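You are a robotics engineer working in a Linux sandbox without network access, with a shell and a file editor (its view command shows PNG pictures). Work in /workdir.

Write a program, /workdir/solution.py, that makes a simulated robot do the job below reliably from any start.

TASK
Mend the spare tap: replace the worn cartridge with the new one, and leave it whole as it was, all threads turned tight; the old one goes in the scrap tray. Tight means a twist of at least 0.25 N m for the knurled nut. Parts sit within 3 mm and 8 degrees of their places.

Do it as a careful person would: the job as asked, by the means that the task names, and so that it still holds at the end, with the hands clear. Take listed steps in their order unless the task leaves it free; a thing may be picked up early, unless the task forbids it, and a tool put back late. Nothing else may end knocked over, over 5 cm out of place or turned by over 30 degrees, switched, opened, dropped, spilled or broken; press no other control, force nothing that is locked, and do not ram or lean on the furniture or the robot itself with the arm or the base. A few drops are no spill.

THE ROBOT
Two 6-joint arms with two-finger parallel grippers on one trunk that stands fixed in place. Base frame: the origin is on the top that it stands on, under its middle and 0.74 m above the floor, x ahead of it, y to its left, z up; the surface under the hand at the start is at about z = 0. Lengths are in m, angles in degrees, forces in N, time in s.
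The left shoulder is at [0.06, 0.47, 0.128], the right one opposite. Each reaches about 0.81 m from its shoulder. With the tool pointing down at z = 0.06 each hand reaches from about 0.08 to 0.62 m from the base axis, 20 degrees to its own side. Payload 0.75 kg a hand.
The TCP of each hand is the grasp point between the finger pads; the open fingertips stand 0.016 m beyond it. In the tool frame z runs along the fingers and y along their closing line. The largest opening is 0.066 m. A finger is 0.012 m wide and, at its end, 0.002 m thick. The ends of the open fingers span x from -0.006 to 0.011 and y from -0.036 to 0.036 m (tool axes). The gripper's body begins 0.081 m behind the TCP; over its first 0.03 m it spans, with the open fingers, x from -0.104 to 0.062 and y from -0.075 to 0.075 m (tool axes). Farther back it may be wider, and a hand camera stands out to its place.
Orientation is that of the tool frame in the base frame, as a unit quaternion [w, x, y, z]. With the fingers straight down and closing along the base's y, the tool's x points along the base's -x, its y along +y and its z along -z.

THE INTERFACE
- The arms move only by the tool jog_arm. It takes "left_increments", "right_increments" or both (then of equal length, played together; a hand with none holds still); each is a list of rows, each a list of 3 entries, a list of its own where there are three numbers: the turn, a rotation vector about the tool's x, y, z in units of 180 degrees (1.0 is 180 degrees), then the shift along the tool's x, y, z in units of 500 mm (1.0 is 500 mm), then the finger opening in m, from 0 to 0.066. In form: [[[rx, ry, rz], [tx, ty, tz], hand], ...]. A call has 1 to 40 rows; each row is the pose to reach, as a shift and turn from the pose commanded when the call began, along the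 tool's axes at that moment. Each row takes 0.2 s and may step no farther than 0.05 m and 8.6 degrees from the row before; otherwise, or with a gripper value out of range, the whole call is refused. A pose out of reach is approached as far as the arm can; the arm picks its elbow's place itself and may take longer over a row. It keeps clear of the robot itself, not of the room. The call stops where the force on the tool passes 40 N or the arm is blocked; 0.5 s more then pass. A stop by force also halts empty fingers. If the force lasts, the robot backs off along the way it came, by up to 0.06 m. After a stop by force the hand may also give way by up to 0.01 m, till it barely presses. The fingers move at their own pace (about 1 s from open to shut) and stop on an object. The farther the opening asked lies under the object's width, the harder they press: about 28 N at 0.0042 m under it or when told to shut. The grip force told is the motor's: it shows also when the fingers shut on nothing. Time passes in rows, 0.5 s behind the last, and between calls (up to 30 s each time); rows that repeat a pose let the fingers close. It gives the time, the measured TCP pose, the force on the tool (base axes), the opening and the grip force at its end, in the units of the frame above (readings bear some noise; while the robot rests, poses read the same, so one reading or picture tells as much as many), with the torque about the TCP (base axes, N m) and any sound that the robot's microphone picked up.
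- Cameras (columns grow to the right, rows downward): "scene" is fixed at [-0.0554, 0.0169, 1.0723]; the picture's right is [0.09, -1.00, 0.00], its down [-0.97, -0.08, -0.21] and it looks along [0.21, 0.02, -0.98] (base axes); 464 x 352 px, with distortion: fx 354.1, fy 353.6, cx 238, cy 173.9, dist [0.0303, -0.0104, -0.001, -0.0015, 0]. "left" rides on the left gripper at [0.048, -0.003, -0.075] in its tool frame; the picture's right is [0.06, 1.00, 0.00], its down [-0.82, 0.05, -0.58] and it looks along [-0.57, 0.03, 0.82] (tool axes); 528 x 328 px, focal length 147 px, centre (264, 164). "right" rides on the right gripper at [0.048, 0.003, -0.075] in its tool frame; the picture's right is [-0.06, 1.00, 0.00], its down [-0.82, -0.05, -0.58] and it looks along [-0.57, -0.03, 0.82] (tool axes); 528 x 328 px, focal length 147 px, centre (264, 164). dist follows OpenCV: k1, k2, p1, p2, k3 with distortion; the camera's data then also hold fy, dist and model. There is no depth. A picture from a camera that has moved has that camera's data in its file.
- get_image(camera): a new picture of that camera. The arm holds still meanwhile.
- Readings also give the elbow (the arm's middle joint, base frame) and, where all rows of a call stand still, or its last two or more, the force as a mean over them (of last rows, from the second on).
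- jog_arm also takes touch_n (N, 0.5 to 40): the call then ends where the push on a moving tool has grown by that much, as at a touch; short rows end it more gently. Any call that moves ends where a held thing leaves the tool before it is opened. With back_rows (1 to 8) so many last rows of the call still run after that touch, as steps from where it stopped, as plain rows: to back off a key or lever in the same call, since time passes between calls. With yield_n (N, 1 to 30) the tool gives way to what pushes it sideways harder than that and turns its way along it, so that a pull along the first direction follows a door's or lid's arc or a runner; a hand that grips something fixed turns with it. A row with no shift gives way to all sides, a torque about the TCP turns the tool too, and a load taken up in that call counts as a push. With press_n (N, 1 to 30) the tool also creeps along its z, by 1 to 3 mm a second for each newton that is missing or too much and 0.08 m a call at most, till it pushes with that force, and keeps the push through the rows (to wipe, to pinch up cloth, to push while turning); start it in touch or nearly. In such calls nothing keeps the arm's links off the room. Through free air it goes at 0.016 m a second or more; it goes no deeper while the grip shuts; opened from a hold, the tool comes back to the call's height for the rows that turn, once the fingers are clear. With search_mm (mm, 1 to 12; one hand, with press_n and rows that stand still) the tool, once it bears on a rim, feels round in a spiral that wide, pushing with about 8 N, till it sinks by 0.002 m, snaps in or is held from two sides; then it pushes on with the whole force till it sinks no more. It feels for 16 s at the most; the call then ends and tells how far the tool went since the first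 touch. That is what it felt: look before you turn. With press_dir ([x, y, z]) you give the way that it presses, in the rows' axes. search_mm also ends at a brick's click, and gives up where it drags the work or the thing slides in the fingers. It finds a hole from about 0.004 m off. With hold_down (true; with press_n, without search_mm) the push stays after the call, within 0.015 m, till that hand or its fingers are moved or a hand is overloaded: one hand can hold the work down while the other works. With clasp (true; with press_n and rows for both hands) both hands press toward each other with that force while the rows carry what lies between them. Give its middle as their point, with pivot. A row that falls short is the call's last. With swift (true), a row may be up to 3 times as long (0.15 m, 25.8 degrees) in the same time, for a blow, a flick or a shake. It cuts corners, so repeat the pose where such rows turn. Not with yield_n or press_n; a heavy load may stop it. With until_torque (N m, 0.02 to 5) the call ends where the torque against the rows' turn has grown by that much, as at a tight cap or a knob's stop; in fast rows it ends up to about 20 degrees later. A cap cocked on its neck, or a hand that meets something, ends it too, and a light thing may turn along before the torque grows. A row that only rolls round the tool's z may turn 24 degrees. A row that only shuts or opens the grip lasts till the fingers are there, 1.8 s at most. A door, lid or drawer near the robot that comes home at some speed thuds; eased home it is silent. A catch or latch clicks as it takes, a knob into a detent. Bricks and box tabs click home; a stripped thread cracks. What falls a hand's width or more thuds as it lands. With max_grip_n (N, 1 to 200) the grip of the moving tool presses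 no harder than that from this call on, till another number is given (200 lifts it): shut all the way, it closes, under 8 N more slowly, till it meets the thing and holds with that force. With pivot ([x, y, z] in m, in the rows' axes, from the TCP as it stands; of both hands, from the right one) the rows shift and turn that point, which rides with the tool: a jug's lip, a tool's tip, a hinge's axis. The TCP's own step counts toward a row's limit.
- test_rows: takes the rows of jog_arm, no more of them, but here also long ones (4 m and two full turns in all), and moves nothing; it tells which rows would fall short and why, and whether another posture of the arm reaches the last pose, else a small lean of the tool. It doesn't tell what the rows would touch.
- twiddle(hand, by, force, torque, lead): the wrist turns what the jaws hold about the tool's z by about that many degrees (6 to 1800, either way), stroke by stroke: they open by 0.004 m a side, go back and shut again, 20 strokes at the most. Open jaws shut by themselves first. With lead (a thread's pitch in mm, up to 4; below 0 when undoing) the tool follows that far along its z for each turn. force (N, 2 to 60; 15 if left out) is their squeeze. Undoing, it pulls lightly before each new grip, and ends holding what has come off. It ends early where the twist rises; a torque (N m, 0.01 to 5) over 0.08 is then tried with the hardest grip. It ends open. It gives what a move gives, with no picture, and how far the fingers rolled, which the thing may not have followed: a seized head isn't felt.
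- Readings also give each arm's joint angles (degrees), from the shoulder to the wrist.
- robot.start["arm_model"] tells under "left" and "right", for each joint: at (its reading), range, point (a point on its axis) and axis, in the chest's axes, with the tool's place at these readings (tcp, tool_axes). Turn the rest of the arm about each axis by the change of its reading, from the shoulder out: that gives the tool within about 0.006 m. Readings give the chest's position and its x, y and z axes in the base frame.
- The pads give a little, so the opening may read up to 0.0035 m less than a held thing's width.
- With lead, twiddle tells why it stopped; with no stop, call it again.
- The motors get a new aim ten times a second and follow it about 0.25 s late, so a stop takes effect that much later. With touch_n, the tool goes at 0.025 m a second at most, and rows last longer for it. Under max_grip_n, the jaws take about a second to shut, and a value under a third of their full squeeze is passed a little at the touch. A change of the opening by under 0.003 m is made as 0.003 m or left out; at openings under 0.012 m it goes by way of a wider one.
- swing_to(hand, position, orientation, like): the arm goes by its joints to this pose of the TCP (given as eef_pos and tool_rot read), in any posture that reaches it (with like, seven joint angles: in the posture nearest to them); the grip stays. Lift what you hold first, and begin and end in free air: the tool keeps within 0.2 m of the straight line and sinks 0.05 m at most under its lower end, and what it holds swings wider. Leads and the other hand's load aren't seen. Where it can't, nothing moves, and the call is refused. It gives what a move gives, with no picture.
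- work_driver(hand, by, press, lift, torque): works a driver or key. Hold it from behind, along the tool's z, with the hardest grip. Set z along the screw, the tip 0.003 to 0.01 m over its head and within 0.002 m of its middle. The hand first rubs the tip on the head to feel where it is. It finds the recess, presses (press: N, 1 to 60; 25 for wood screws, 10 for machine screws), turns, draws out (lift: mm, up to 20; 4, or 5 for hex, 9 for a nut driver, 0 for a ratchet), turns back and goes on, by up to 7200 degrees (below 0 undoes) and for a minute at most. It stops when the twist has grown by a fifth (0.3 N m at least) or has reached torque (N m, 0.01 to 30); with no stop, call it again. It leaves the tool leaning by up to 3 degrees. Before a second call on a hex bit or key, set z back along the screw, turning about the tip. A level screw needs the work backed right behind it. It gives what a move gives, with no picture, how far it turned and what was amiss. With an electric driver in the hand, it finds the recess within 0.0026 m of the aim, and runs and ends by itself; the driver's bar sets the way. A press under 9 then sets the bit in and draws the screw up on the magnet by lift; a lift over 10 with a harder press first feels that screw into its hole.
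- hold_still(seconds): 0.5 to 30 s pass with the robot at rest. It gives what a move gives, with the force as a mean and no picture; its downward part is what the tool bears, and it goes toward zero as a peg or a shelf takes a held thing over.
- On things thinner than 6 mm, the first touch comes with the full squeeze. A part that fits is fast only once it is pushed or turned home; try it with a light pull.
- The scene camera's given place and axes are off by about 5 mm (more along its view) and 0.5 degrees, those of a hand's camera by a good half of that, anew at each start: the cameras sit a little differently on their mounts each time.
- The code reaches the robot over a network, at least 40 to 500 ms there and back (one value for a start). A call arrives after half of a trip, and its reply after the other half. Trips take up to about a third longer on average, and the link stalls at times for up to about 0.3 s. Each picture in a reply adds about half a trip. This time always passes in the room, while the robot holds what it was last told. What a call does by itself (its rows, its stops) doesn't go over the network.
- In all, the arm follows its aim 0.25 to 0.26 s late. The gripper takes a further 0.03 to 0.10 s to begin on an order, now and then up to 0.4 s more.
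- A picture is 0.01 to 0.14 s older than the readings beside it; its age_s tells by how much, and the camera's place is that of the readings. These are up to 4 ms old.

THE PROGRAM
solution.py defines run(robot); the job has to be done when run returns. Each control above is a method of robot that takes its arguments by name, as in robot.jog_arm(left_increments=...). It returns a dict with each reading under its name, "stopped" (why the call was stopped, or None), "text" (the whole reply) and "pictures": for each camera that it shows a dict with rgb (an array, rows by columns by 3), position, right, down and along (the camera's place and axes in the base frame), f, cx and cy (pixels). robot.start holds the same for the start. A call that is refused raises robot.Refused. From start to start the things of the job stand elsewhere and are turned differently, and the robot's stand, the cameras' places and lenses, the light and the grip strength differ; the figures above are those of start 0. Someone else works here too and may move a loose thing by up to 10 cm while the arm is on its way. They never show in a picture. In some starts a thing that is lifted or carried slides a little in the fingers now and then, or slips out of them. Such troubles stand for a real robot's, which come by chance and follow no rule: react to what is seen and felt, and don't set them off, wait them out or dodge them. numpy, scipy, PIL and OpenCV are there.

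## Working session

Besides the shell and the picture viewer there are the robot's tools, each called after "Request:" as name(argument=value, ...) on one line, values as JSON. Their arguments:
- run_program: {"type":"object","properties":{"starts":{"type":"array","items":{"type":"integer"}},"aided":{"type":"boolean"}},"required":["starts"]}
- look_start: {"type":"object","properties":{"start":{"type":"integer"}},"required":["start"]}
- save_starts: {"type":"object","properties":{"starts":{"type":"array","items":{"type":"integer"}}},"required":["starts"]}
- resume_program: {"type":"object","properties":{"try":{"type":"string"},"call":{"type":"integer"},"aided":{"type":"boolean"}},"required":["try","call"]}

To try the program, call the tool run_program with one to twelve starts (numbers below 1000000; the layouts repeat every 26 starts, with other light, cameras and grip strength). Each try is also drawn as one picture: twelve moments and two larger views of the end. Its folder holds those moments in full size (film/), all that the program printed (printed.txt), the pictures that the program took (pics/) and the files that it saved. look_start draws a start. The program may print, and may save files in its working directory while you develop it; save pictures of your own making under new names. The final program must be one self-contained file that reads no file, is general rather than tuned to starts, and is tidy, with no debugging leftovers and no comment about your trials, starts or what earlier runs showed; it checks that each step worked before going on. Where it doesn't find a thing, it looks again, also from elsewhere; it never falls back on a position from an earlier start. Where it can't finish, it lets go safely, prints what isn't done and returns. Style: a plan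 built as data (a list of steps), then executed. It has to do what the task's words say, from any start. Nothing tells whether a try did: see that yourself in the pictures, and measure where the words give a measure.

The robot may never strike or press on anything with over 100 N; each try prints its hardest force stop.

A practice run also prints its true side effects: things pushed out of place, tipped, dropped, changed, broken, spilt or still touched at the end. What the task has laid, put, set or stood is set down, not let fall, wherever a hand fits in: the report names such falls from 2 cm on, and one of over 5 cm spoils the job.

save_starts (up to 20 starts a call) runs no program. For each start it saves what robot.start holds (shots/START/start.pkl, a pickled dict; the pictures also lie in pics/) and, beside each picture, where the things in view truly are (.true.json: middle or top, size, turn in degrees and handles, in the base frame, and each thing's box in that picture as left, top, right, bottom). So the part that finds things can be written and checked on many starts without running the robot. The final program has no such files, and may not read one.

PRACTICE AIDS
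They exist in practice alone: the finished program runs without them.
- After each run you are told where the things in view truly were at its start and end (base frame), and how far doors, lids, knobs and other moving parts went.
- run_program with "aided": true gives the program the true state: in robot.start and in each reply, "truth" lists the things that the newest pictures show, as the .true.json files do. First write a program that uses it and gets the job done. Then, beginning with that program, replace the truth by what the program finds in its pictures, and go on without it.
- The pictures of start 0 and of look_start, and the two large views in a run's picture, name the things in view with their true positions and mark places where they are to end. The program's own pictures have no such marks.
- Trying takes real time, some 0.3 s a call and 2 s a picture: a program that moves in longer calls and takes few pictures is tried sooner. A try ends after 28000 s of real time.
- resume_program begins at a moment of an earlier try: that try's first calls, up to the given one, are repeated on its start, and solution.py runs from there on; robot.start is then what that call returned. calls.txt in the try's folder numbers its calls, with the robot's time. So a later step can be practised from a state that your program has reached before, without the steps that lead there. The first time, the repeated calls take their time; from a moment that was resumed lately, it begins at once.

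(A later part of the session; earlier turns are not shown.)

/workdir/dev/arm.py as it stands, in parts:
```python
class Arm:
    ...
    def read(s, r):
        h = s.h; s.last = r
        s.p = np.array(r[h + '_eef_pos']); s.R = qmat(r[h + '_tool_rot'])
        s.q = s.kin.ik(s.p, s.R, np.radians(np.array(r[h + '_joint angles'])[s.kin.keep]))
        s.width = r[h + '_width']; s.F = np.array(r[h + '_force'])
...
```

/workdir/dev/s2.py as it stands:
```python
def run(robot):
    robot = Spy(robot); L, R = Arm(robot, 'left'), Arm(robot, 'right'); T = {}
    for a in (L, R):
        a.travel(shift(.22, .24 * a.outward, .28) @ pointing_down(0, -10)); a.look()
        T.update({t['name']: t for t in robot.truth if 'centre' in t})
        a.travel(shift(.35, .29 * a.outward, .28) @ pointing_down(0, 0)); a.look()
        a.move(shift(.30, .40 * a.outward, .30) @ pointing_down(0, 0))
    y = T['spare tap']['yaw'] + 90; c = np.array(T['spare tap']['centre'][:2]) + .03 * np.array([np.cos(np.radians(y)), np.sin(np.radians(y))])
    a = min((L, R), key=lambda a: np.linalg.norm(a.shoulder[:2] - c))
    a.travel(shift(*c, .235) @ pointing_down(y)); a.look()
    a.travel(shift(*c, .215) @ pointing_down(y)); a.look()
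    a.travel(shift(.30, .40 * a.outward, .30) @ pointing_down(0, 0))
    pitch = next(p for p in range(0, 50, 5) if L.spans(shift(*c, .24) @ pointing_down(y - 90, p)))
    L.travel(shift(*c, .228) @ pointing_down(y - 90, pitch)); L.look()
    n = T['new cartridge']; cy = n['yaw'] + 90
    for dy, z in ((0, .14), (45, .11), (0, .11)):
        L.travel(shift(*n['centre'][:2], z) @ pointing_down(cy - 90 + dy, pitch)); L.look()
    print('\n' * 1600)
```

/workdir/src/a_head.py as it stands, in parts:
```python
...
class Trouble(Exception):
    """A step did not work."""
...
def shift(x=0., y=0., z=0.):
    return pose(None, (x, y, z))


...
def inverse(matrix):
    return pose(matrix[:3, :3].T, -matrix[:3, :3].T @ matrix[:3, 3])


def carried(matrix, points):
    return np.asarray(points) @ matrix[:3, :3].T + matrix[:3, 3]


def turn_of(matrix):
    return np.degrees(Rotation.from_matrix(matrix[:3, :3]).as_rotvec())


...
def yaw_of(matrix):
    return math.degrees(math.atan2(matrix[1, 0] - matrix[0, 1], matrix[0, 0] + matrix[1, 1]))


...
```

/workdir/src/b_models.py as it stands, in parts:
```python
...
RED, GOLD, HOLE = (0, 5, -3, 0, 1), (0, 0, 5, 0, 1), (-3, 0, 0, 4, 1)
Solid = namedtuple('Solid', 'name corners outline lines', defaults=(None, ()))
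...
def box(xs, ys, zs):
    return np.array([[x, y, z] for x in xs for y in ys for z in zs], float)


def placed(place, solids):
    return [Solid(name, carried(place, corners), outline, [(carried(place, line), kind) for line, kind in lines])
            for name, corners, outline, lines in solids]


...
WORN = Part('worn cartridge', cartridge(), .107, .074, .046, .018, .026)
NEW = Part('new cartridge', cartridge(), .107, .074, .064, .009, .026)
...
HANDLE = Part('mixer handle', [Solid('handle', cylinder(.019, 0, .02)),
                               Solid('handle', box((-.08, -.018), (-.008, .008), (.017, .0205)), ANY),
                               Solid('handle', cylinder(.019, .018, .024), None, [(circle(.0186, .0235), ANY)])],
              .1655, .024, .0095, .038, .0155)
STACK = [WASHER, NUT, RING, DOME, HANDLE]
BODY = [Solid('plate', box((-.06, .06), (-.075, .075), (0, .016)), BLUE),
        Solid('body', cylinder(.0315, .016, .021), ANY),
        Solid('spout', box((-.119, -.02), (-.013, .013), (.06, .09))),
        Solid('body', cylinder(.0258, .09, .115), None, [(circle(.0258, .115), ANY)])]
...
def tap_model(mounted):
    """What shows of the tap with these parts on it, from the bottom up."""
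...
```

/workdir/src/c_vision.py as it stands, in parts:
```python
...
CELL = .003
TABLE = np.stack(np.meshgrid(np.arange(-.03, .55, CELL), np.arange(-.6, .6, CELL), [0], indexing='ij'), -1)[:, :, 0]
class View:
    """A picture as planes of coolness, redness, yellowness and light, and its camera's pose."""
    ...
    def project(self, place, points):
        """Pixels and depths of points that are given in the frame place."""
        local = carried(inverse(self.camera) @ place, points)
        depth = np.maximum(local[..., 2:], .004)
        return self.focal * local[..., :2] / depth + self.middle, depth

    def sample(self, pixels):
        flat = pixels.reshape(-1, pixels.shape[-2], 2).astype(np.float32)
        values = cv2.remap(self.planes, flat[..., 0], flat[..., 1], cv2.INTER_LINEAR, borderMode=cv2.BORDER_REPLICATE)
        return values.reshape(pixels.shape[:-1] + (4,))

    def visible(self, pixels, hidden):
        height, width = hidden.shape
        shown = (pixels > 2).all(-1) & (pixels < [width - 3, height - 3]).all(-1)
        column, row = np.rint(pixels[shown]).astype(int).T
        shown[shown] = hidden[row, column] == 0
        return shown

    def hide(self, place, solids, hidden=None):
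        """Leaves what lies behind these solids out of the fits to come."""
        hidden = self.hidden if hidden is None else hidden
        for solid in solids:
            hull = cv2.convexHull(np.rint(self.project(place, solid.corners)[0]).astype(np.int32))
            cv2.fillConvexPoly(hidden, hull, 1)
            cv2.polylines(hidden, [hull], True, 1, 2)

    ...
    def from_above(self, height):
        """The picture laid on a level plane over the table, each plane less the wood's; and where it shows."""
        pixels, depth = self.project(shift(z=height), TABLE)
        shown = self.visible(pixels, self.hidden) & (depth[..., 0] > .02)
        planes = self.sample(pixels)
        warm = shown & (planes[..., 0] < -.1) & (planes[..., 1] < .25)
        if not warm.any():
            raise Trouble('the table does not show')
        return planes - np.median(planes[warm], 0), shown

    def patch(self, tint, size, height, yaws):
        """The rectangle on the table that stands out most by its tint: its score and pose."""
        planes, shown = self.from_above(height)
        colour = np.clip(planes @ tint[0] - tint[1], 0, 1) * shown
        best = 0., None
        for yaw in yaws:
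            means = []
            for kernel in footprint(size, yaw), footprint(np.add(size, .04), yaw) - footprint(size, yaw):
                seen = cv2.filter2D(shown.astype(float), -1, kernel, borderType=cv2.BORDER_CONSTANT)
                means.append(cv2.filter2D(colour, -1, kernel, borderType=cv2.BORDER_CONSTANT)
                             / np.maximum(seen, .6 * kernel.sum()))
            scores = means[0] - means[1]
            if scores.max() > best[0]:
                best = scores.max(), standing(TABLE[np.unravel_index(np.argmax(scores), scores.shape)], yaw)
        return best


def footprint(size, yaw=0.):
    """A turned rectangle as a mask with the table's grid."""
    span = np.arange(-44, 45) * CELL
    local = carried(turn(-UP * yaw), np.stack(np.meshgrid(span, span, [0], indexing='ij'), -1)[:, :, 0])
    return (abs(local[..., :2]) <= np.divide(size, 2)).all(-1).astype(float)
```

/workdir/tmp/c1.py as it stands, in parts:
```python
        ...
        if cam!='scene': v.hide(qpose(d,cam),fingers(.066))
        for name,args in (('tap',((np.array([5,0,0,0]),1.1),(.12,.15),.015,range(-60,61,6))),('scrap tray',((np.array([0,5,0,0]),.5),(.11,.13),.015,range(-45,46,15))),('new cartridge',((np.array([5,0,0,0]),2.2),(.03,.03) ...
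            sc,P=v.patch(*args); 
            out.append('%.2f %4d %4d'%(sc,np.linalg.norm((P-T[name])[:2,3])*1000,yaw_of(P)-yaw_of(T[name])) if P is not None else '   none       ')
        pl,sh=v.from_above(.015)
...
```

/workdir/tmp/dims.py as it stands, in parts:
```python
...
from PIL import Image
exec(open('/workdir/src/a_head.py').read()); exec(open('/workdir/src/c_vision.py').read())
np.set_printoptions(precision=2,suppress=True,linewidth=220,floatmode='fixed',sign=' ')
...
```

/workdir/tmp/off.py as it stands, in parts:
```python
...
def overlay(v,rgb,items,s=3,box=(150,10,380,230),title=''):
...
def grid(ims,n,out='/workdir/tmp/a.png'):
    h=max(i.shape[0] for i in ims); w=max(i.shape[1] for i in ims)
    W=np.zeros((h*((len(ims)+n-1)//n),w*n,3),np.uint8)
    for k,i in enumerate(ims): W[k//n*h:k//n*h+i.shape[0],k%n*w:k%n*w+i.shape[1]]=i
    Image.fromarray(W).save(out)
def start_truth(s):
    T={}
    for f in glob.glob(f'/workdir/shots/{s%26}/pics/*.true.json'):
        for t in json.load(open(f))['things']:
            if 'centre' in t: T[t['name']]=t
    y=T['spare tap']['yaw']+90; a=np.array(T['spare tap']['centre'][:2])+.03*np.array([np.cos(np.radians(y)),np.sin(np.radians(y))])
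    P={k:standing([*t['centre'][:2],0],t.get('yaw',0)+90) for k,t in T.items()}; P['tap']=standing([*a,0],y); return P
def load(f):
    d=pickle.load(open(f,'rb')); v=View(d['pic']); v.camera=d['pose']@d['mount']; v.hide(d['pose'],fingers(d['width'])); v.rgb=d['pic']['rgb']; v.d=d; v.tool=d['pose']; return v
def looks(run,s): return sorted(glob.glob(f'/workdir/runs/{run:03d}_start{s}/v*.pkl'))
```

View /workdir/tmp/a.png

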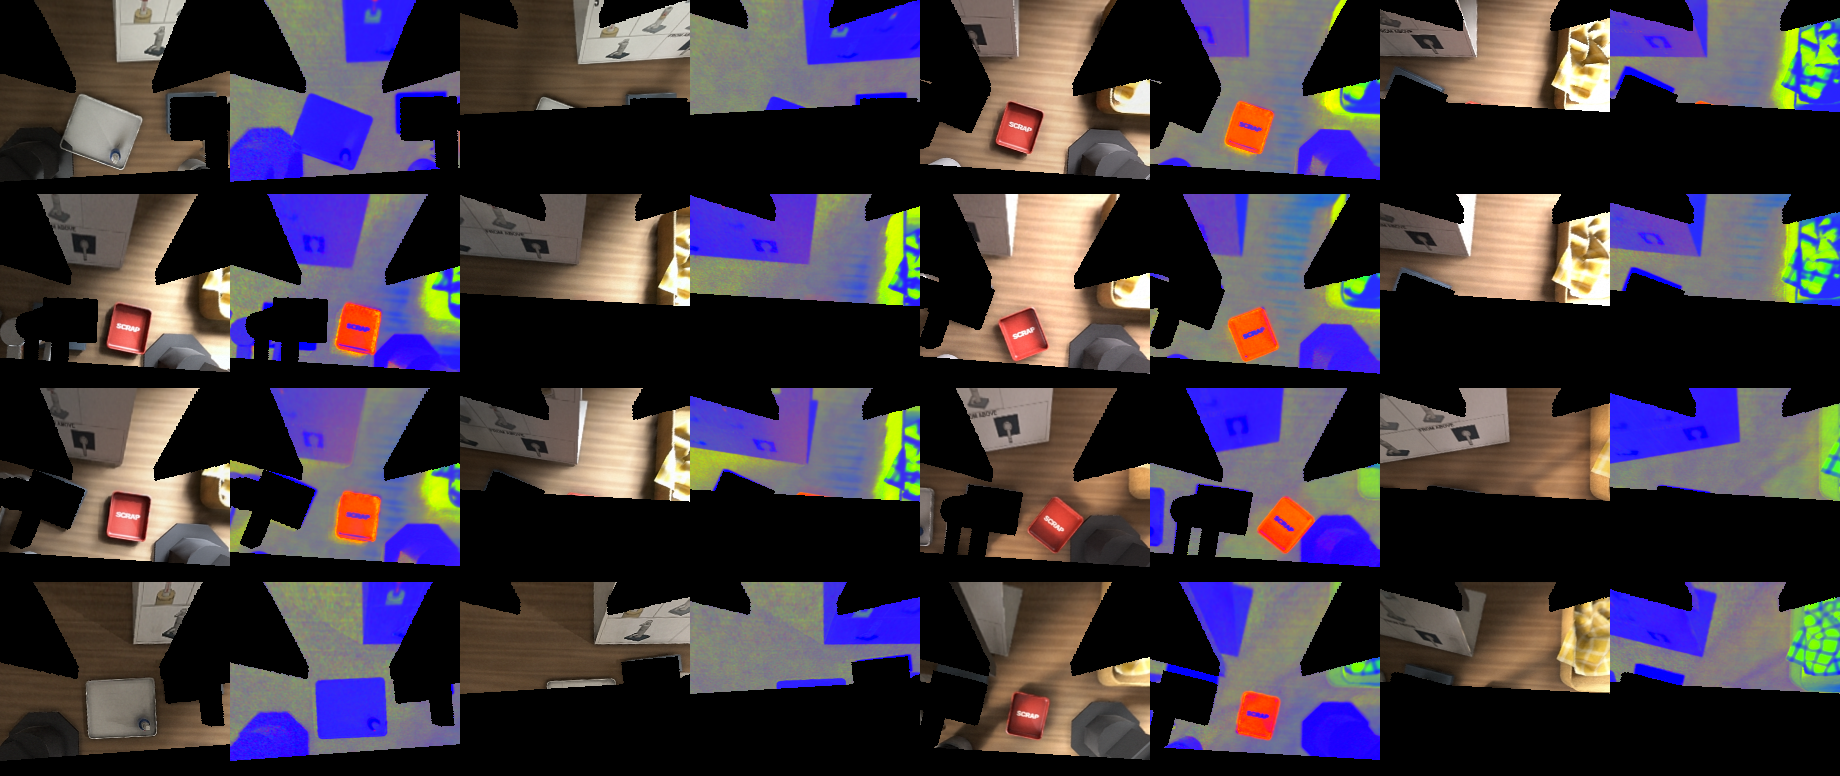

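```bash
cd /workdir && export OMP_NUM_THREADS=1 OPENBLAS_NUM_THREADS=1 && cat > tmp/s4.py <<'E'
exec(open('/workdir/tmp/off.py').read())
def bare(v):
    planes, shown = v.from_above(0)
    planes = cv2.GaussianBlur(planes * shown[..., None], (0, 0), 1.5)
    return (abs(planes[..., :3]) < [.12, .1, .07]).all(-1), shown
def trace(mask, place, solids):
    for solid in solids:
        cells = np.rint((carried(place, solid.corners) - TABLE[0, 0])[:, 1::-1] / CELL).astype(np.int32)
        cv2.fillConvexPoly(mask, cv2.convexHull(cells), 0)
ims=[]
for s in (28,36,38,40,41,45,49,43):
    F=looks(19,s); T=start_truth(s); out=1 if s in (28,49) else -1
    free=np.zeros(TABLE.shape[:2],np.uint8)
    for f in F[:4]:
        v=load(f); v.hide(T['tap'],tap_model([WORN]+STACK))
        w,sh=bare(v); free[sh]=w[sh]
    im=np.dstack([free*160]*3); taken=free.copy()
    for part in STACK[::-1]:
        m=taken.copy(); trace(m,T['tap'],BODY)
        room=cv2.distanceTransform(m,cv2.DIST_L2,5)*CELL
        if part is HANDLE: room=np.minimum(room,np.roll(room,round(.07/CELL),0)+.025)
        r=np.linalg.norm(TABLE[...,:2]-[.06,.47*out],axis=-1); dt=np.linalg.norm(TABLE-T['tap'][:3,3],axis=-1)
        ok=(room>.05)&(r>.25)&(r<.5)&(abs(TABLE[...,1])<.43)&(dt>.135)
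        cost=np.where(ok,dt-4*np.minimum(room,.065),9); k=np.unravel_index(np.argmin(cost),cost.shape)
        print(s,part.name,TABLE[k][:2]*1000,'room %.3f r %.2f dt %.2f'%(room[k],r[k],dt[k]),ok[k])
        trace(taken,shift(*TABLE[k]),part.solids)
    im[(taken==0)&(free>0)]=(255,0,0); m=np.ones_like(free); trace(m,T['tap'],BODY); im[m==0]=(0,0,255)
    ims.append(np.ascontiguousarray(im[::-1,::-1]))
grid(ims,4)
E
python3 tmp/s4.py
```

```text
28 mixer handle [ 288.00  150.00] room 0.056 r 0.39 dt 0.17 True
28 dome cover [  90.00  123.00] room 0.057 r 0.35 dt 0.15 True
28 limiter ring [ 279.00  225.00] room 0.056 r 0.33 dt 0.23 True
28 knurled nut [ 420.00  393.00] room 0.063 r 0.37 dt 0.45 True
28 thrust washer [ -30.00 -600.00] room 0.000 r 1.07 dt 0.65 False
36 mixer handle [ 324.00 -144.00] room 0.055 r 0.42 dt 0.15 True
36 dome cover [102.00 -84.00] room 0.055 r 0.39 dt 0.15 True
36 limiter ring [ 303.00 -225.00] room 0.065 r 0.35 dt 0.21 True
36 knurled nut [ 375.00 -264.00] room 0.066 r 0.38 dt 0.28 True
36 thrust washer [ 279.00 -303.00] room 0.065 r 0.28 dt 0.29 True
38 mixer handle [ 294.00 -231.00] room 0.051 r 0.33 dt 0.16 True
38 dome cover [297.00 -69.00] room 0.060 r 0.47 dt 0.14 True
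38 limiter ring [ 282.00 -315.00] room 0.065 r 0.27 dt 0.22 True
38 knurled nut [ 360.00 -333.00] room 0.066 r 0.33 dt 0.28 True
38 thrust washer [ 345.00 -420.00] room 0.065 r 0.29 dt 0.34 True
40 mixer handle [ 303.00 -183.00] room 0.065 r 0.38 dt 0.16 True
40 dome cover [ 273.00 -264.00] room 0.067 r 0.30 dt 0.23 True
40 limiter ring [ 363.00 -246.00] room 0.065 r 0.38 dt 0.24 True
40 knurled nut [ 444.00 -255.00] room 0.066 r 0.44 dt 0.30 True
40 thrust washer [ 342.00 -324.00] room 0.065 r 0.32 dt 0.30 True
41 mixer handle [ 288.00 -204.00] room 0.060 r 0.35 dt 0.15 True
41 dome cover [  99.00 -168.00] room 0.056 r 0.30 dt 0.15 True
41 limiter ring [ 291.00 -306.00] room 0.066 r 0.28 dt 0.25 True
41 knurled nut [ 366.00 -336.00] room 0.065 r 0.33 dt 0.30 True
41 thrust washer [ 297.00 -390.00] room 0.064 r 0.25 dt 0.33 True
45 mixer handle [ 288.00 -255.00] room 0.062 r 0.31 dt 0.16 True
45 dome cover [ 312.00 -183.00] room 0.057 r 0.38 dt 0.14 True
45 limiter ring [108.00  -3.00] room 0.054 r 0.47 dt 0.15 True
45 knurled nut [228.00  -3.00] room 0.050 r 0.50 dt 0.14 True
45 thrust washer [ 288.00 -339.00] room 0.066 r 0.26 dt 0.23 True
49 mixer handle [ 363.00  300.00] room 0.054 r 0.35 dt 0.29 True
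49 dome cover [ 105.00   75.00] room 0.053 r 0.40 dt 0.16 True
49 limiter ring [ 315.00  213.00] room 0.058 r 0.36 dt 0.19 True
49 knurled nut [102.00 -27.00] room 0.051 r 0.50 dt 0.17 True
49 thrust washer [ 297.00  372.00] room 0.062 r 0.26 dt 0.34 True
43 mixer handle [ 327.00 -255.00] room 0.065 r 0.34 dt 0.26 True
43 dome cover [ 273.00 -186.00] room 0.052 r 0.36 dt 0.18 True
43 limiter ring [ 270.00 -330.00] room 0.066 r 0.25 dt 0.31 True
43 knurled nut [ 408.00 -273.00] room 0.065 r 0.40 dt 0.32 True
43 thrust washer [ 348.00 -339.00] room 0.064 r 0.32 dt 0.35 True
```

View /workdir/tmp/a.png

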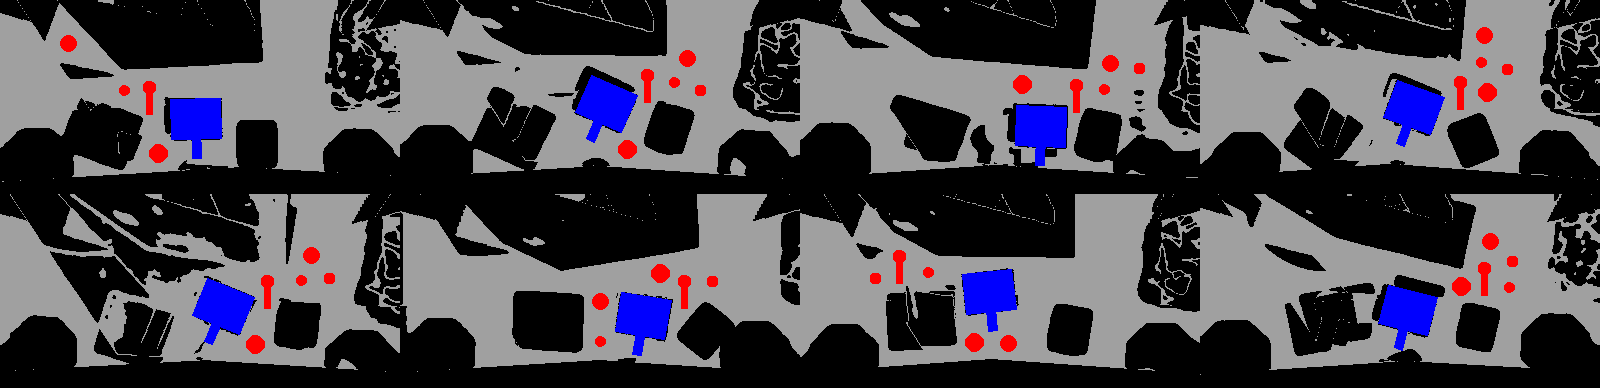

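```bash
cd /workdir && export OMP_NUM_THREADS=1 OPENBLAS_NUM_THREADS=1 && python3 - <<'E'
p='src/c_vision.py'; s=open(p).read()
s=s.replace('''def footprint(size''','''class Table:
    """Where the wood is bare, and where something grey and large may stand up from it."""

    def __init__(self):
        self.bare, self.grey = np.zeros((2,) + TABLE.shape[:2], bool)

    def note(self, view, anew=False):
        """Adds a picture; where anew is set, it overrules those before."""
        planes, shown = view.from_above(0)
        planes = cv2.GaussianBlur(planes * shown[..., None], (0, 0), 1.5)
        self.bare = self.bare & ~(shown & anew) | shown & (abs(planes[..., :3]) < [.12, .1, .07]).all(-1)
        self.grey |= shown & (planes[..., 0] > .1)

    def spot(self, arm, part, tap, parked):
        """The best place to park a part: near the tap, with room for the fingers and the gripper's body."""
        free = self.bare.astype(np.uint8)
        for place, solids in [(tap, BODY)] + parked:
            for solid in placed(place, solids):
                cells = np.rint((solid.corners - TABLE[0, 0])[:, 1::-1] / CELL).astype(np.int32)
                cv2.fillConvexPoly(free, cv2.convexHull(cells), 0)
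        room = cv2.distanceTransform(free, cv2.DIST_L2, 5) * CELL
        if part is HANDLE:
            room = np.minimum(room, np.roll(room, round(.07 / CELL), 0) + .025)
        offset = TABLE - tap[:3, 3]
        tall = (self.grey & ~self.bare & (offset[..., 0] > .08)).astype(np.uint8)
        tall = cv2.morphologyEx(tall, cv2.MORPH_OPEN, np.ones((12, 12)))
        cramped = cv2.dilate(tall, np.ones((12, 63)), anchor=(31, -0))
        cramped = np.roll(cramped, -1, 0)
        out = np.linalg.norm((TABLE - arm.shoulder)[..., :2], axis=-1)
        near = np.linalg.norm(offset, axis=-1)
        allowed = ((room > .05) & (cramped == 0) & (out > .25) & (out < .5) & (abs(TABLE[..., 1]) < .43)
                   & (near > .135) & (offset[..., 0] > -.03) & (offset[..., 1] * arm.outward > 0))
        if not allowed.any():
            raise Trouble(f'there is no room for the {part.name}')
        return shift(*TABLE[allowed][np.argmin((near - 4 * np.minimum(room, .065))[allowed])])


def footprint(size''')
open(p,'w').write(s)
E
cat > tmp/s4.py <<'E'
exec(open('/workdir/tmp/off.py').read())
ims=[]
class A: pass
for s in (28,36,38,40,41,45,49,43):
    F=looks(19,s); T=start_truth(s); a=A(); a.outward=1 if s in (28,49) else -1; a.shoulder=np.array([.06,.47*a.outward,.128])
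    t=Table()
    for f in (F[:2] if a.outward>0 else F[2:4]):
        v=load(f); v.hide(T['tap'],tap_model([WORN]+STACK)); t.note(v)
    im=np.dstack([t.bare*160]*3).astype(np.uint8); im[t.grey&~t.bare]=(0,60,90); parked=[]
    for part in STACK[::-1]:
        try: P=t.spot(a,part,T['tap'],parked)
        except Trouble as e: print(s,e); continue
        parked.append((P,part.solids))
    print(s,[tuple((P[:2,3]*1000).astype(int).tolist()) for P,_ in parked])
    for P,so in parked+[(T['tap'],BODY)]:
        for solid in placed(P,so): cv2.fillConvexPoly(im,cv2.convexHull(np.rint((solid.corners - TABLE[0, 0])[:, 1::-1] / CELL).astype(np.int32)),(255,0,0))
    ims.append(np.ascontiguousarray(im[::-1,::-1]))
grid(ims,4)
E
python3 tmp/s4.py
```

```text
28 [(302, 153), (290, 237), (323, 324), (401, 348), (302, 402)]
36 [(329, -146), (302, -227), (374, -284), (269, -317), (455, -293)]
38 [(293, -230), (281, -314), (359, -362), (440, -371), (326, -428)]
40 [(302, -182), (272, -263), (362, -245), (443, -254), (341, -323)]
41 [(287, -203), (356, -251), (290, -314), (449, -263), (365, -344)]
45 [(287, -254), (311, -176), (287, -338), (356, -380), (446, -389)]
49 [(362, 291), (311, 168), (446, 291), (305, 366), (407, 363)]
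43 [(320, -269), (275, -185), (278, -344), (401, -290), (356, -368)]
```

View /workdir/tmp/a.png

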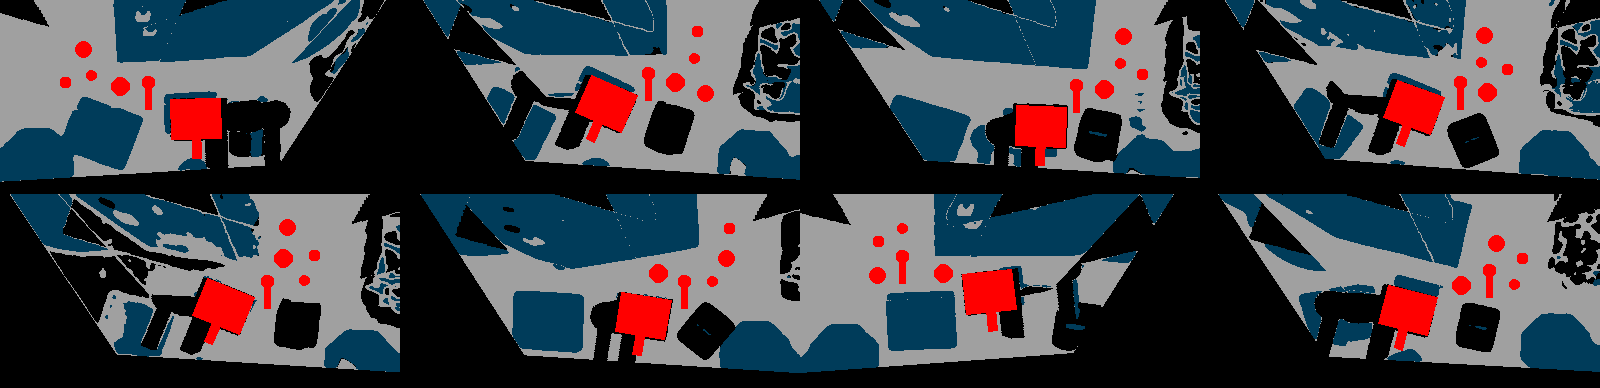

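```bash
cd /workdir && export OMP_NUM_THREADS=1 OPENBLAS_NUM_THREADS=1 && cat > tmp/s5.py <<'E'
exec(open('/workdir/tmp/off.py').read())
files=[(s,f) for s in (36,38,40,41,45,43) for f in looks(19,s)[2:4]]+[(s,f'/workdir/runs/018_start{s}/v004.pkl') for s in (26,27,29,30,31,46)]
for s,f in files:
    v=load(f); T=start_truth(s); v.hide(T['tap'],tap_model([WORN]+STACK))
    px,dp=v.project(np.eye(4),TABLE); sh=v.visible(px,v.hidden)&(dp[...,0]>.02)
    raw=cv2.GaussianBlur(v.sample(px),(0,0),1.5); sh=cv2.erode(sh.astype(np.uint8),np.ones((7,7)))>0
    loc=carried(inverse(T['leaflet']),TABLE)
    leaf=sh&(abs(loc[...,1])<.18)&(loc[...,0]>-.08)&(loc[...,0]<0)&(TABLE[...,1]<-.05)
    wood=sh&(loc[...,1]<-.24)&(loc[...,1]>-.30)&(TABLE[...,0]>.26)&(TABLE[...,0]<.45)|sh&(loc[...,0]<-.12)&(loc[...,0]>-.17)&(TABLE[...,1]<T['tap'][1,3]-.12)&(TABLE[...,1]>-.33)
    med=np.median((v.sample(px)-v.from_above(0)[0])[sh],0)
    q=lambda m,k: np.percentile(raw[m][:,k],[1,50,99]) if m.sum()>20 else None
    print(s,'med',med,'| cool wood',q(wood,0),'leaf',q(leaf,0),'| yel wood',q(wood,2),'leaf',q(leaf,2),'| light',q(wood,3),q(leaf,3))
E
python3 tmp/s5.py
```

```text
36 med [-0.21  0.11  0.11  0.71] | cool wood [-0.23 -0.21 -0.17] leaf [-0.20 -0.11 -0.00] | yel wood [ 0.10  0.11  0.12] leaf [-0.02  0.03  0.10] | light [ 0.69  0.78  0.88] [ 0.34  0.65  0.67]
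36 med [-0.22  0.11  0.11  0.71] | cool wood [-0.23 -0.21 -0.18] leaf [-0.21 -0.11 -0.00] | yel wood [ 0.10  0.11  0.12] leaf [-0.02  0.03  0.10] | light [ 0.72  0.81  0.92] [ 0.37  0.67  0.70]
38 med [-0.23  0.10  0.13  0.47] | cool wood [-0.23 -0.19 -0.13] leaf [-0.08 -0.04  0.07] | yel wood [ 0.08  0.11  0.13] leaf [-0.03  0.02  0.03] | light [ 0.52  0.74  0.92] [ 0.31  0.60  0.62]
38 med [-0.22  0.10  0.12  0.54] | cool wood [-0.21 -0.19 -0.13] leaf [-0.10 -0.07  0.06] | yel wood [ 0.09  0.11  0.12] leaf [-0.03  0.02  0.03] | light [ 0.59  0.79  0.93] [ 0.31  0.60  0.62]
40 med [-0.21  0.11  0.10  0.80] | cool wood [-0.22 -0.21 -0.14] leaf [-0.14 -0.11 -0.05] | yel wood [ 0.09  0.10  0.11] leaf [-0.01  0.03  0.05] | light [ 0.82  0.89  0.94] [ 0.41  0.66  0.68]
40 med [-0.21  0.11  0.11  0.78] | cool wood [-0.22 -0.21 -0.18] leaf [-0.14 -0.11 -0.01] | yel wood [ 0.09  0.10  0.11] leaf [-0.02  0.03  0.05] | light [ 0.80  0.86  0.92] [ 0.33  0.63  0.86]
41 med [-0.17  0.08  0.10  0.62] | cool wood [-0.19 -0.16 -0.12] leaf [-0.12 -0.07  0.03] | yel wood [ 0.08  0.09  0.10] leaf [-0.03  0.02  0.04] | light [ 0.64  0.83  0.92] [ 0.31  0.56  0.62]
41 med [-0.18  0.08  0.10  0.61] | cool wood [-0.18 -0.16 -0.12] leaf [-0.13 -0.07  0.04] | yel wood [ 0.08  0.09  0.10] leaf [-0.02  0.03  0.04] | light [ 0.67  0.85  0.93] [ 0.31  0.57  0.62]
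45 med [-0.28  0.14  0.14  0.54] | cool wood [-0.30 -0.27 -0.26] leaf [-0.08 -0.06  0.04] | yel wood [ 0.13  0.14  0.15] leaf [-0.03  0.02  0.03] | light [ 0.52  0.57  0.65] [ 0.42  0.75  0.78]
45 med [-0.28  0.14  0.15  0.56] | cool wood [-0.31 -0.28 -0.26] leaf [-0.08 -0.07  0.03] | yel wood [ 0.13  0.14  0.17] leaf [-0.03  0.02  0.03] | light [ 0.51  0.58  0.70] [ 0.42  0.74  0.78]
43 med [-0.28  0.12  0.15  0.57] | cool wood [-0.48 -0.29 -0.24] leaf [-0.25 -0.08 -0.07] | yel wood [ 0.07  0.16  0.17] leaf [ 0.04  0.04  0.14] | light [ 0.43  0.59  0.69] [ 0.40  0.59  0.64]
43 med [-0.29  0.13  0.17  0.55] | cool wood [-0.31 -0.29 -0.26] leaf [-0.28 -0.08 -0.00] | yel wood [ 0.14  0.16  0.18] leaf [-0.00  0.04  0.16] | light [ 0.42  0.56  0.69] [ 0.39  0.60  0.67]
26 med [-0.22  0.10  0.12  0.68] | cool wood [-0.23 -0.21 -0.20] leaf [-0.08 -0.06 -0.05] | yel wood [ 0.11  0.12  0.13] leaf [ 0.02  0.02  0.03] | light [ 0.66  0.73  0.79] [ 0.68  0.73  0.74]
27 med [-0.27  0.12  0.15  0.51] | cool wood [-0.29 -0.26 -0.25] leaf [-0.09 -0.08  0.02] | yel wood [ 0.14  0.15  0.17] leaf [-0.00  0.05  0.06] | light [ 0.47  0.54  0.57] [ 0.36  0.69  0.76]
29 med [-0.31  0.15  0.17  0.56] | cool wood [-0.33 -0.32 -0.30] leaf [-0.31 -0.12 -0.04] | yel wood [ 0.17  0.18  0.18] leaf [ 0.02  0.06  0.17] | light [ 0.52  0.55  0.60] [ 0.39  0.65  0.78]
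30 med [-0.28  0.15  0.14  0.66] | cool wood [-0.30 -0.28 -0.27] leaf [-0.08 -0.06  0.02] | yel wood [ 0.13  0.14  0.15] leaf [-0.02  0.02  0.03] | light [ 0.52  0.67  0.71] [ 0.50  0.82  0.97]
31 med [-0.25  0.12  0.13  0.51] | cool wood [-0.29 -0.27 -0.17] leaf [-0.08 -0.08 -0.07] | yel wood [ 0.09  0.14  0.16] leaf [ 0.03  0.03  0.04] | light [ 0.47  0.50  0.83] [ 0.65  0.66  0.68]
46 med [-0.21  0.10  0.11  0.59] | cool wood [-0.23 -0.21 -0.19] leaf [-0.04 -0.00  0.09] | yel wood [ 0.10  0.11  0.13] leaf [-0.05 -0.00  0.02] | light [ 0.44  0.60  0.67] [ 0.35  0.61  0.79]
```

```bash
cd /workdir && export OMP_NUM_THREADS=1 OPENBLAS_NUM_THREADS=1 && python3 - <<'E'
p='src/c_vision.py'; s=open(p).read()
s=s.replace('''each plane less the wood's; and where it shows."""''','''with its tints as shares of the wood's; and where it shows."""''')
s=s.replace("return planes - np.median(planes[warm], 0), shown","return planes / np.median(planes[warm], 0), shown")
s=s.replace('''        planes = cv2.GaussianBlur(planes * shown[..., None], (0, 0), 1.5)
        self.bare = self.bare & ~(shown & anew) | shown & (abs(planes[..., :3]) < [.12, .1, .07]).all(-1)
        self.grey |= shown & (planes[..., 0] > .1)
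''','''        tints = cv2.GaussianBlur(planes, (0, 0), 1.5)[..., :3]
        wooden = ((tints > [.5, .4, .6]) & (tints < [1.6, 1.8, 1.45])).all(-1)
        self.bare = self.bare & ~(shown & anew) | shown & wooden
        self.grey |= shown & (tints[..., 1] < 1.2) & (tints[..., 2] < .6)
''')
s=s.replace('''        cramped = cv2.dilate(tall, np.ones((12, 63)), anchor=(31, -0))
        cramped = np.roll(cramped, -1, 0)
''','''        cramped = cv2.dilate(tall, np.ones((15, 63)), anchor=(31, 0))
''')
s=s.replace("np.clip(planes @ tint[0] - tint[1], 0, 1)","np.clip(planes @ tint[:4] + tint[4], 0, 1)")
open(p,'w').write(s)
E
python3 tmp/s4.py
cat > tmp/c2.py <<'E'
exec(open('/workdir/tmp/off.py').read())
files=[(s,f) for s in (28,36,38,40,41,45,49,43) for f in looks(19,s)[0:4:2]]+[(s,f'/workdir/runs/018_start{s}/v00{k}.pkl') for s in (26,27,29,30,31,46) for k in (2,4)]
for s,f in files:
    v=load(f); T=start_truth(s); out=[]
    for name,args in (('tap',((-2,0,0,0,0),(.12,.15),.015,range(-60,61,6))),('scrap tray',((0,1,0,0,-1.7),(.11,.13),.015,range(-45,46,15))),('new cartridge',((-1,0,0,0,-.3),(.03,.03),.02,[0]))):
        sc,P=v.patch(*args)
        out.append('%.2f %4d %4d'%(sc,np.linalg.norm((P-T[name])[:2,3])*1000,yaw_of(P)-yaw_of(T[name])) if P is not None else '   none       ')
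        if name=='tap': v.hide(T['tap']@shift(z=.003),[Solid('plate',box((-.08,.08),(-.095,.095),(0,.016)))]+tap_model([WORN]+STACK)[1:2])
    print(s,v.d['side'][0],' | '.join(out))
E
python3 tmp/c2.py
```

```text
28 [(302, 153), (290, 237), (323, 324), (401, 351), (302, 402)]
36 [(326, -143), (305, -224), (272, -314), (362, -296), (452, -296)]
38 [(386, -368), (281, -236), (272, -314), (470, -377), (548, -422)]
40 [(302, -185), (272, -266), (365, -278), (320, -347), (446, -287)]
41 [(278, -203), (284, -296), (350, -368), (428, -380), (518, -374)]
45 [(293, -257), (311, -182), (284, -341), (350, -386), (440, -389)]
49 [(365, 291), (311, 165), (449, 294), (305, 366), (407, 366)]
43 [(320, -272), (275, -188), (278, -347), (401, -290), (356, -368)]
28 l 0.45   30    5 | 0.51   44    1 | 0.17   18   22
28 r 0.31    2   -1 | 0.63   60    1 |    none       
36 l 0.38   74    0 | 0.42   26  -14 | 0.26   21   25
36 r 0.67   35   83 | 0.62   18  -14 | 0.75   38   25
38 l 0.34   39   -4 | 0.23   50  -35 | 0.13   24   15
38 r 0.59   28   -4 | 0.64   24   -5 | 0.79   56   15
40 l 0.27   16    1 | 0.26   19  -69 | 0.35   15   34
40 r 0.60   33   79 | 0.61   10  -69 | 0.82   31   34
41 l 0.36   10   82 | 0.19   61  -40 | 0.22   13   13
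41 r 0.70   12   -2 | 0.66   11  -10 | 0.73   26   13
45 l 0.16    9   -3 | 0.14   88   -6 | 0.13    8    4
45 r 0.26    5    2 | 0.79    5   84 | 0.60    8    4
49 l 0.20    7    5 | 0.54   12    9 | 0.11    9   -2
49 r 0.21   61    0 | 0.64    4    9 | 0.66   22   -2
43 l 0.55   31    1 | 0.54   59   -4 | 0.28   21  -10
43 r 0.27   35   -4 | 0.65   33   10 | 0.64   49  -10
26 l 0.47   73   -2 | 0.70   55   -1 | 0.26   26  -10
26 r 0.63   24   75 | 0.65   74   -1 | 0.75   22  -10
27 l 0.36  101   -2 | 0.42   94    8 | 0.14   44  -13
27 r 0.37  583  -27 | 0.60   16   -7 | 0.47   50  -13
29 l 0.59   22  -79 | 0.44   26   10 | 0.28    8    6
29 r 0.08  229   -7 | 0.64   25   10 | 0.38   52    6
30 l 0.54   20    0 | 0.68   20    8 | 0.21   20   -6
30 r 0.17   65  -96 | 0.56   16   -7 | 0.34   30   -6
31 l 0.02  227  -28 | 0.46    4    9 | 0.06   30    9
31 r 0.36   19    2 | 0.73   18    9 | 0.16   30    9
46 l 0.23   34   85 | 0.25   39   43 | 0.19   40    1
46 r 0.64   35   85 | 0.66   12   73 | 0.80   34    1
```

View /workdir/tmp/a.png

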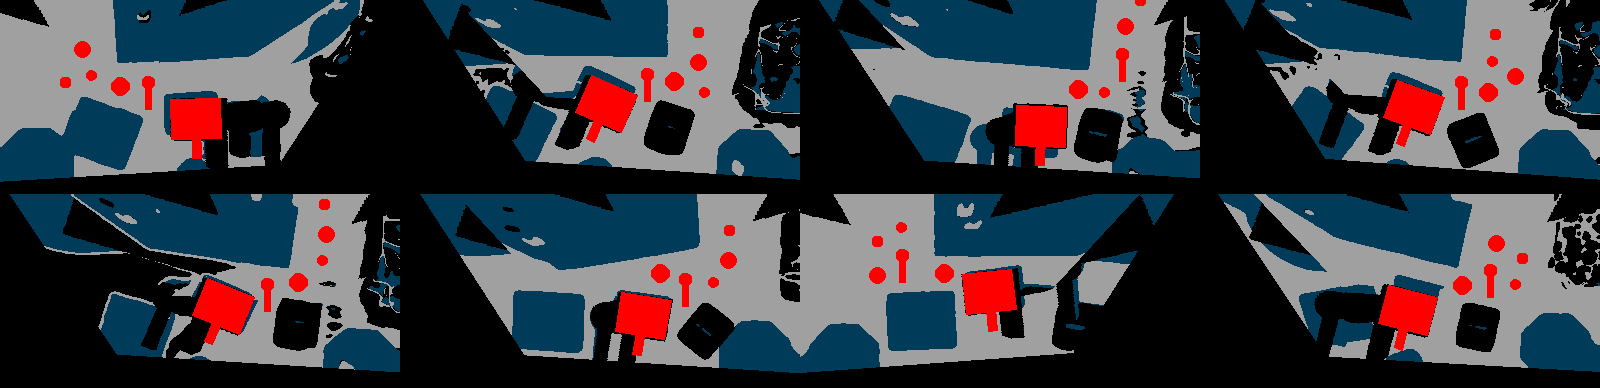

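```bash
cd /workdir && export OMP_NUM_THREADS=1 OPENBLAS_NUM_THREADS=1 && python3 - <<'E'
p='src/c_vision.py'; s=open(p).read()
s=s.replace('''with its tints as shares of the wood's; and where it shows."""''','''each plane less the wood's; and where it shows."""''')
s=s.replace("return planes / np.median(planes[warm], 0), shown","return planes - np.median(planes[warm], 0), shown")
s=s.replace("((tints > [.5, .4, .6]) & (tints < [1.6, 1.8, 1.45]))","((tints > [-.13, -.07, -.047]) & (tints < [.12, .09, .06]))")
s=s.replace("(tints[..., 1] < 1.2) & (tints[..., 2] < .6)","(tints[..., 1] < .03) & (tints[..., 2] < -.047)")
old=s[s.index('    def spot(self'):s.index('def footprint(size')]
new='''    def room(self, part, tap, parked, margin):
        """Where the part could stand with room for the fingers and the gripper's body."""
        free = self.bare.astype(np.uint8)
        for place, solids in [(tap, BODY)] + parked:
            for solid in placed(place, solids):
                cells = np.rint((solid.corners - TABLE[0, 0])[:, 1::-1] / CELL).astype(np.int32)
                cv2.fillConvexPoly(free, cv2.convexHull(cells), 0)
        ahead, aside = (np.add([.016, .027], part.width / 2 + margin) / CELL).astype(int)
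        behind = int((.095 + margin) / CELL) if part is HANDLE else ahead
        free = cv2.erode(free, np.ones((behind + ahead, 2 * aside)), anchor=(aside, behind))
        offset = TABLE - tap[:3, 3]
        tall = (self.grey & ~self.bare & (offset[..., 0] > .08)).astype(np.uint8)
        tall = cv2.dilate(cv2.morphologyEx(tall, cv2.MORPH_OPEN, np.ones((12, 12))), np.ones((17, 63)), anchor=(31, 0))
        return (free > tall) & (np.linalg.norm(offset, axis=-1) > .135) & (offset[..., 0] > -.03)

    def spot(self, arm, part, tap, parked):
        """The place to park a part: on the arm's side of the tap, and near to it."""
        out = np.linalg.norm((TABLE - arm.shoulder)[..., :2], axis=-1)
        aside = TABLE[..., 1] * arm.outward
        handy = (out > .25) & (out < .5) & (TABLE[..., 0] < .46) & (aside < .43) & (aside > tap[1, 3] * arm.outward)
        for margin in .008, .003:
            spots = TABLE[handy & self.room(part, tap, parked, margin)]
            if len(spots):
                return shift(*spots[np.argmin(np.linalg.norm(spots - tap[:3, 3], axis=1))])
        raise Trouble(f'there is no room for the {part.name}')


'''
s=s.replace(old,new)
open(p,'w').write(s)
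E
python3 tmp/s4.py; sed -i 's/(-2,0,0,0,0)/(5,0,0,0,-1.1)/; s/(0,1,0,0,-1.7)/(0,5,0,0,-.5)/; s/(-1,0,0,0,-.3)/(5,0,0,0,-1.5)/' tmp/c2.py;  python3 tmp/c2.py
```

```text
28 [(365, 348), (272, 171), (317, 63), (296, 258), (425, 354)]
36 [(335, -287), (296, -173), (392, -293), (455, -296), (356, -359)]
38 [(386, -368), (293, -182), (266, -257), (452, -377), (266, -323)]
40 [(314, -188), (260, -266), (326, -275), (389, -281), (278, -344)]
41 [(329, -365), (398, -377), (290, -191), (284, -263), (308, -428)]
45 [(329, -320), (305, -191), (296, -386), (359, -395), (425, -392)]
49 [(362, 294), (311, 177), (419, 294), (302, 363), (368, 366)]
43 [(323, -278), (272, -194), (272, -335), (389, -290), (329, -347)]
28 l 0.41   30    5 | 0.46   47    1 | 0.28   18   22
28 r 0.39    4   -1 | 0.59   60    1 | 0.02  460   22
36 l 0.39   74    0 | 0.41   41    0 | 0.38   21   25
36 r 0.39   35   83 | 0.64   24    0 | 0.75   38   25
38 l 0.36   36   -4 | 0.15   48  -35 | 0.27   24   15
38 r 0.45   29   -4 | 0.63   26   -5 | 0.82   56   15
40 l 0.38    4   79 | 0.24   18  -69 | 0.50   14   34
40 r 0.33   33   79 | 0.60   10  -69 | 0.81   28   34
41 l 0.52   10   82 | 0.13   68  -40 | 0.45   13   13
41 r 0.38   16   -7 | 0.63   10  -10 | 0.73   23   13
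45 l 0.37   11   -3 | 0.12  110   84 | 0.38    9    4
45 r 0.38    5    2 | 0.79    5   84 | 0.74    8    4
49 l 0.31    4    5 | 0.45   12    9 | 0.25    7   -2
49 r 0.26   59    0 | 0.64    5    9 | 0.70   23   -2
43 l 0.33   31    1 | 0.44   59   -4 | 0.27   21  -10
43 r 0.37   32    1 | 0.60   30   10 | 0.75   51  -10
26 l 0.39   73   -2 | 0.56   55   -1 | 0.35   26  -10
26 r 0.40   24   75 | 0.62   74   -1 | 0.75   22  -10
27 l 0.30  100   -2 | 0.28   97    8 | 0.23  135  -13
27 r 0.45  579  -38 | 0.54   14   -7 | 0.54   46  -13
29 l 0.34   22  -79 | 0.31    9  -19 | 0.27    8    6
29 r 0.23   42   -7 | 0.59   25   10 | 0.58   58    6
30 l 0.44   20    0 | 0.61   16    8 | 0.27   20   -6
30 r 0.32   63  -96 | 0.51   19   -7 | 0.60   32   -6
31 l 0.11   27    2 | 0.40    4    9 | 0.16   28    9
31 r 0.32   19    2 | 0.71   20    9 | 0.19   30    9
46 l 0.41   31   85 | 0.24   48   43 | 0.39   37    1
46 r 0.37   36   85 | 0.57   12   73 | 0.79   34    1
```

View /workdir/tmp/a.png

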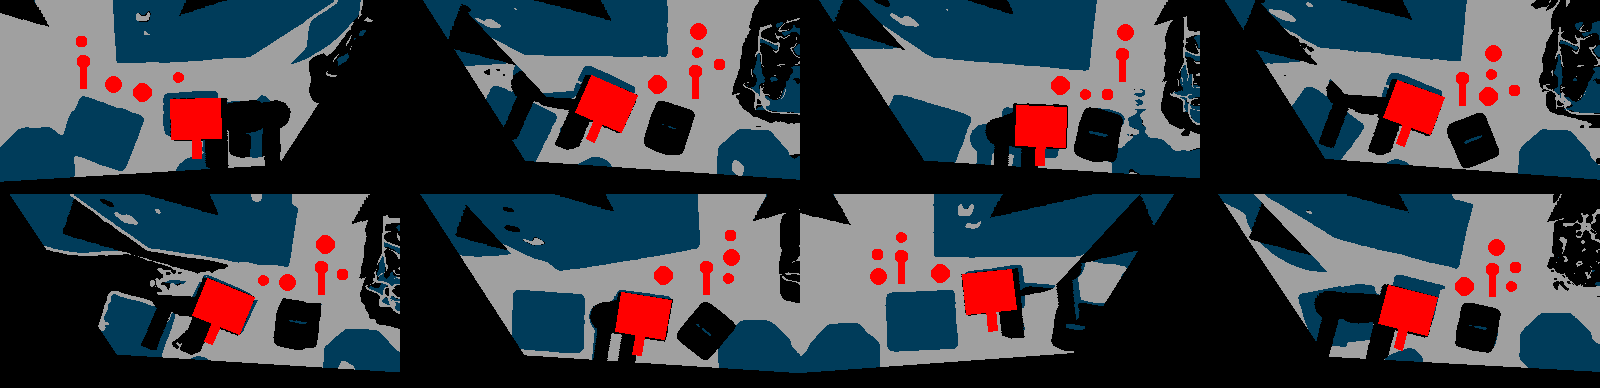

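```bash
cd /workdir && export OMP_NUM_THREADS=1 OPENBLAS_NUM_THREADS=1 && cat > tmp/c3.py <<'E'
exec(open('/workdir/tmp/off.py').read())
ims=[]
for s,f in [(26,'/workdir/runs/018_start26/v002.pkl'),(26,'/workdir/runs/018_start26/v004.pkl'),(27,'/workdir/runs/018_start27/v002.pkl'),(27,'/workdir/runs/018_start27/v004.pkl'),(28,looks(19,28)[2]),(36,looks(19,36)[0])]:
    v=load(f); T=start_truth(s)
    print(s,[(t['name'],t['centre']) for t in v.d['truth'] if t['name'] in('scrap tray','spare tap') and 'centre' in t],T['scrap tray'][:2,3])
    ims.append(overlay(v,v.rgb,[(T['tap'],tap_model([WORN]+STACK)),(T['scrap tray'],[Solid('t',box((-.065,.065),(-.055,.055),(0,.025)),RED)]),(T['new cartridge']@shift(z=.004),NEW.solids)],1,(0,0,528,328),str(s)))
    print(turn_of(inverse(v.d['mount'])@(inverse(v.tool)@View(v.d['pic']).camera)))
grid(ims,3)
E
python3 tmp/c3.py
```

```text
26 [('spare tap', [0.225, -0.034, 0.067]), ('scrap tray', [0.131, -0.227, 0.013])] [ 0.13 -0.23]
[ 0.03  0.04 -0.06]
26 [('spare tap', [0.225, -0.034, 0.067]), ('scrap tray', [0.131, -0.227, 0.013])] [ 0.13 -0.23]
[-0.01  0.13 -0.08]
27 [('spare tap', [0.207, -0.062, 0.067]), ('scrap tray', [0.175, -0.256, 0.013])] [ 0.17 -0.26]
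[ 0.07 -0.25  0.34]
27 [('spare tap', [0.207, -0.062, 0.067]), ('scrap tray', [0.175, -0.256, 0.013])] [ 0.17 -0.26]
[-0.01  0.01 -0.04]
28 [('spare tap', [0.164, 0.009, 0.067]), ('scrap tray', [0.123, -0.176, 0.013])] [ 0.12 -0.18]
[ 0.06  0.01 -0.04]
36 [('spare tap', [0.211, -0.009, 0.067]), ('scrap tray', [0.156, -0.22, 0.013])] [ 0.16 -0.22]
[ 0.07 -0.02 -0.07]
```

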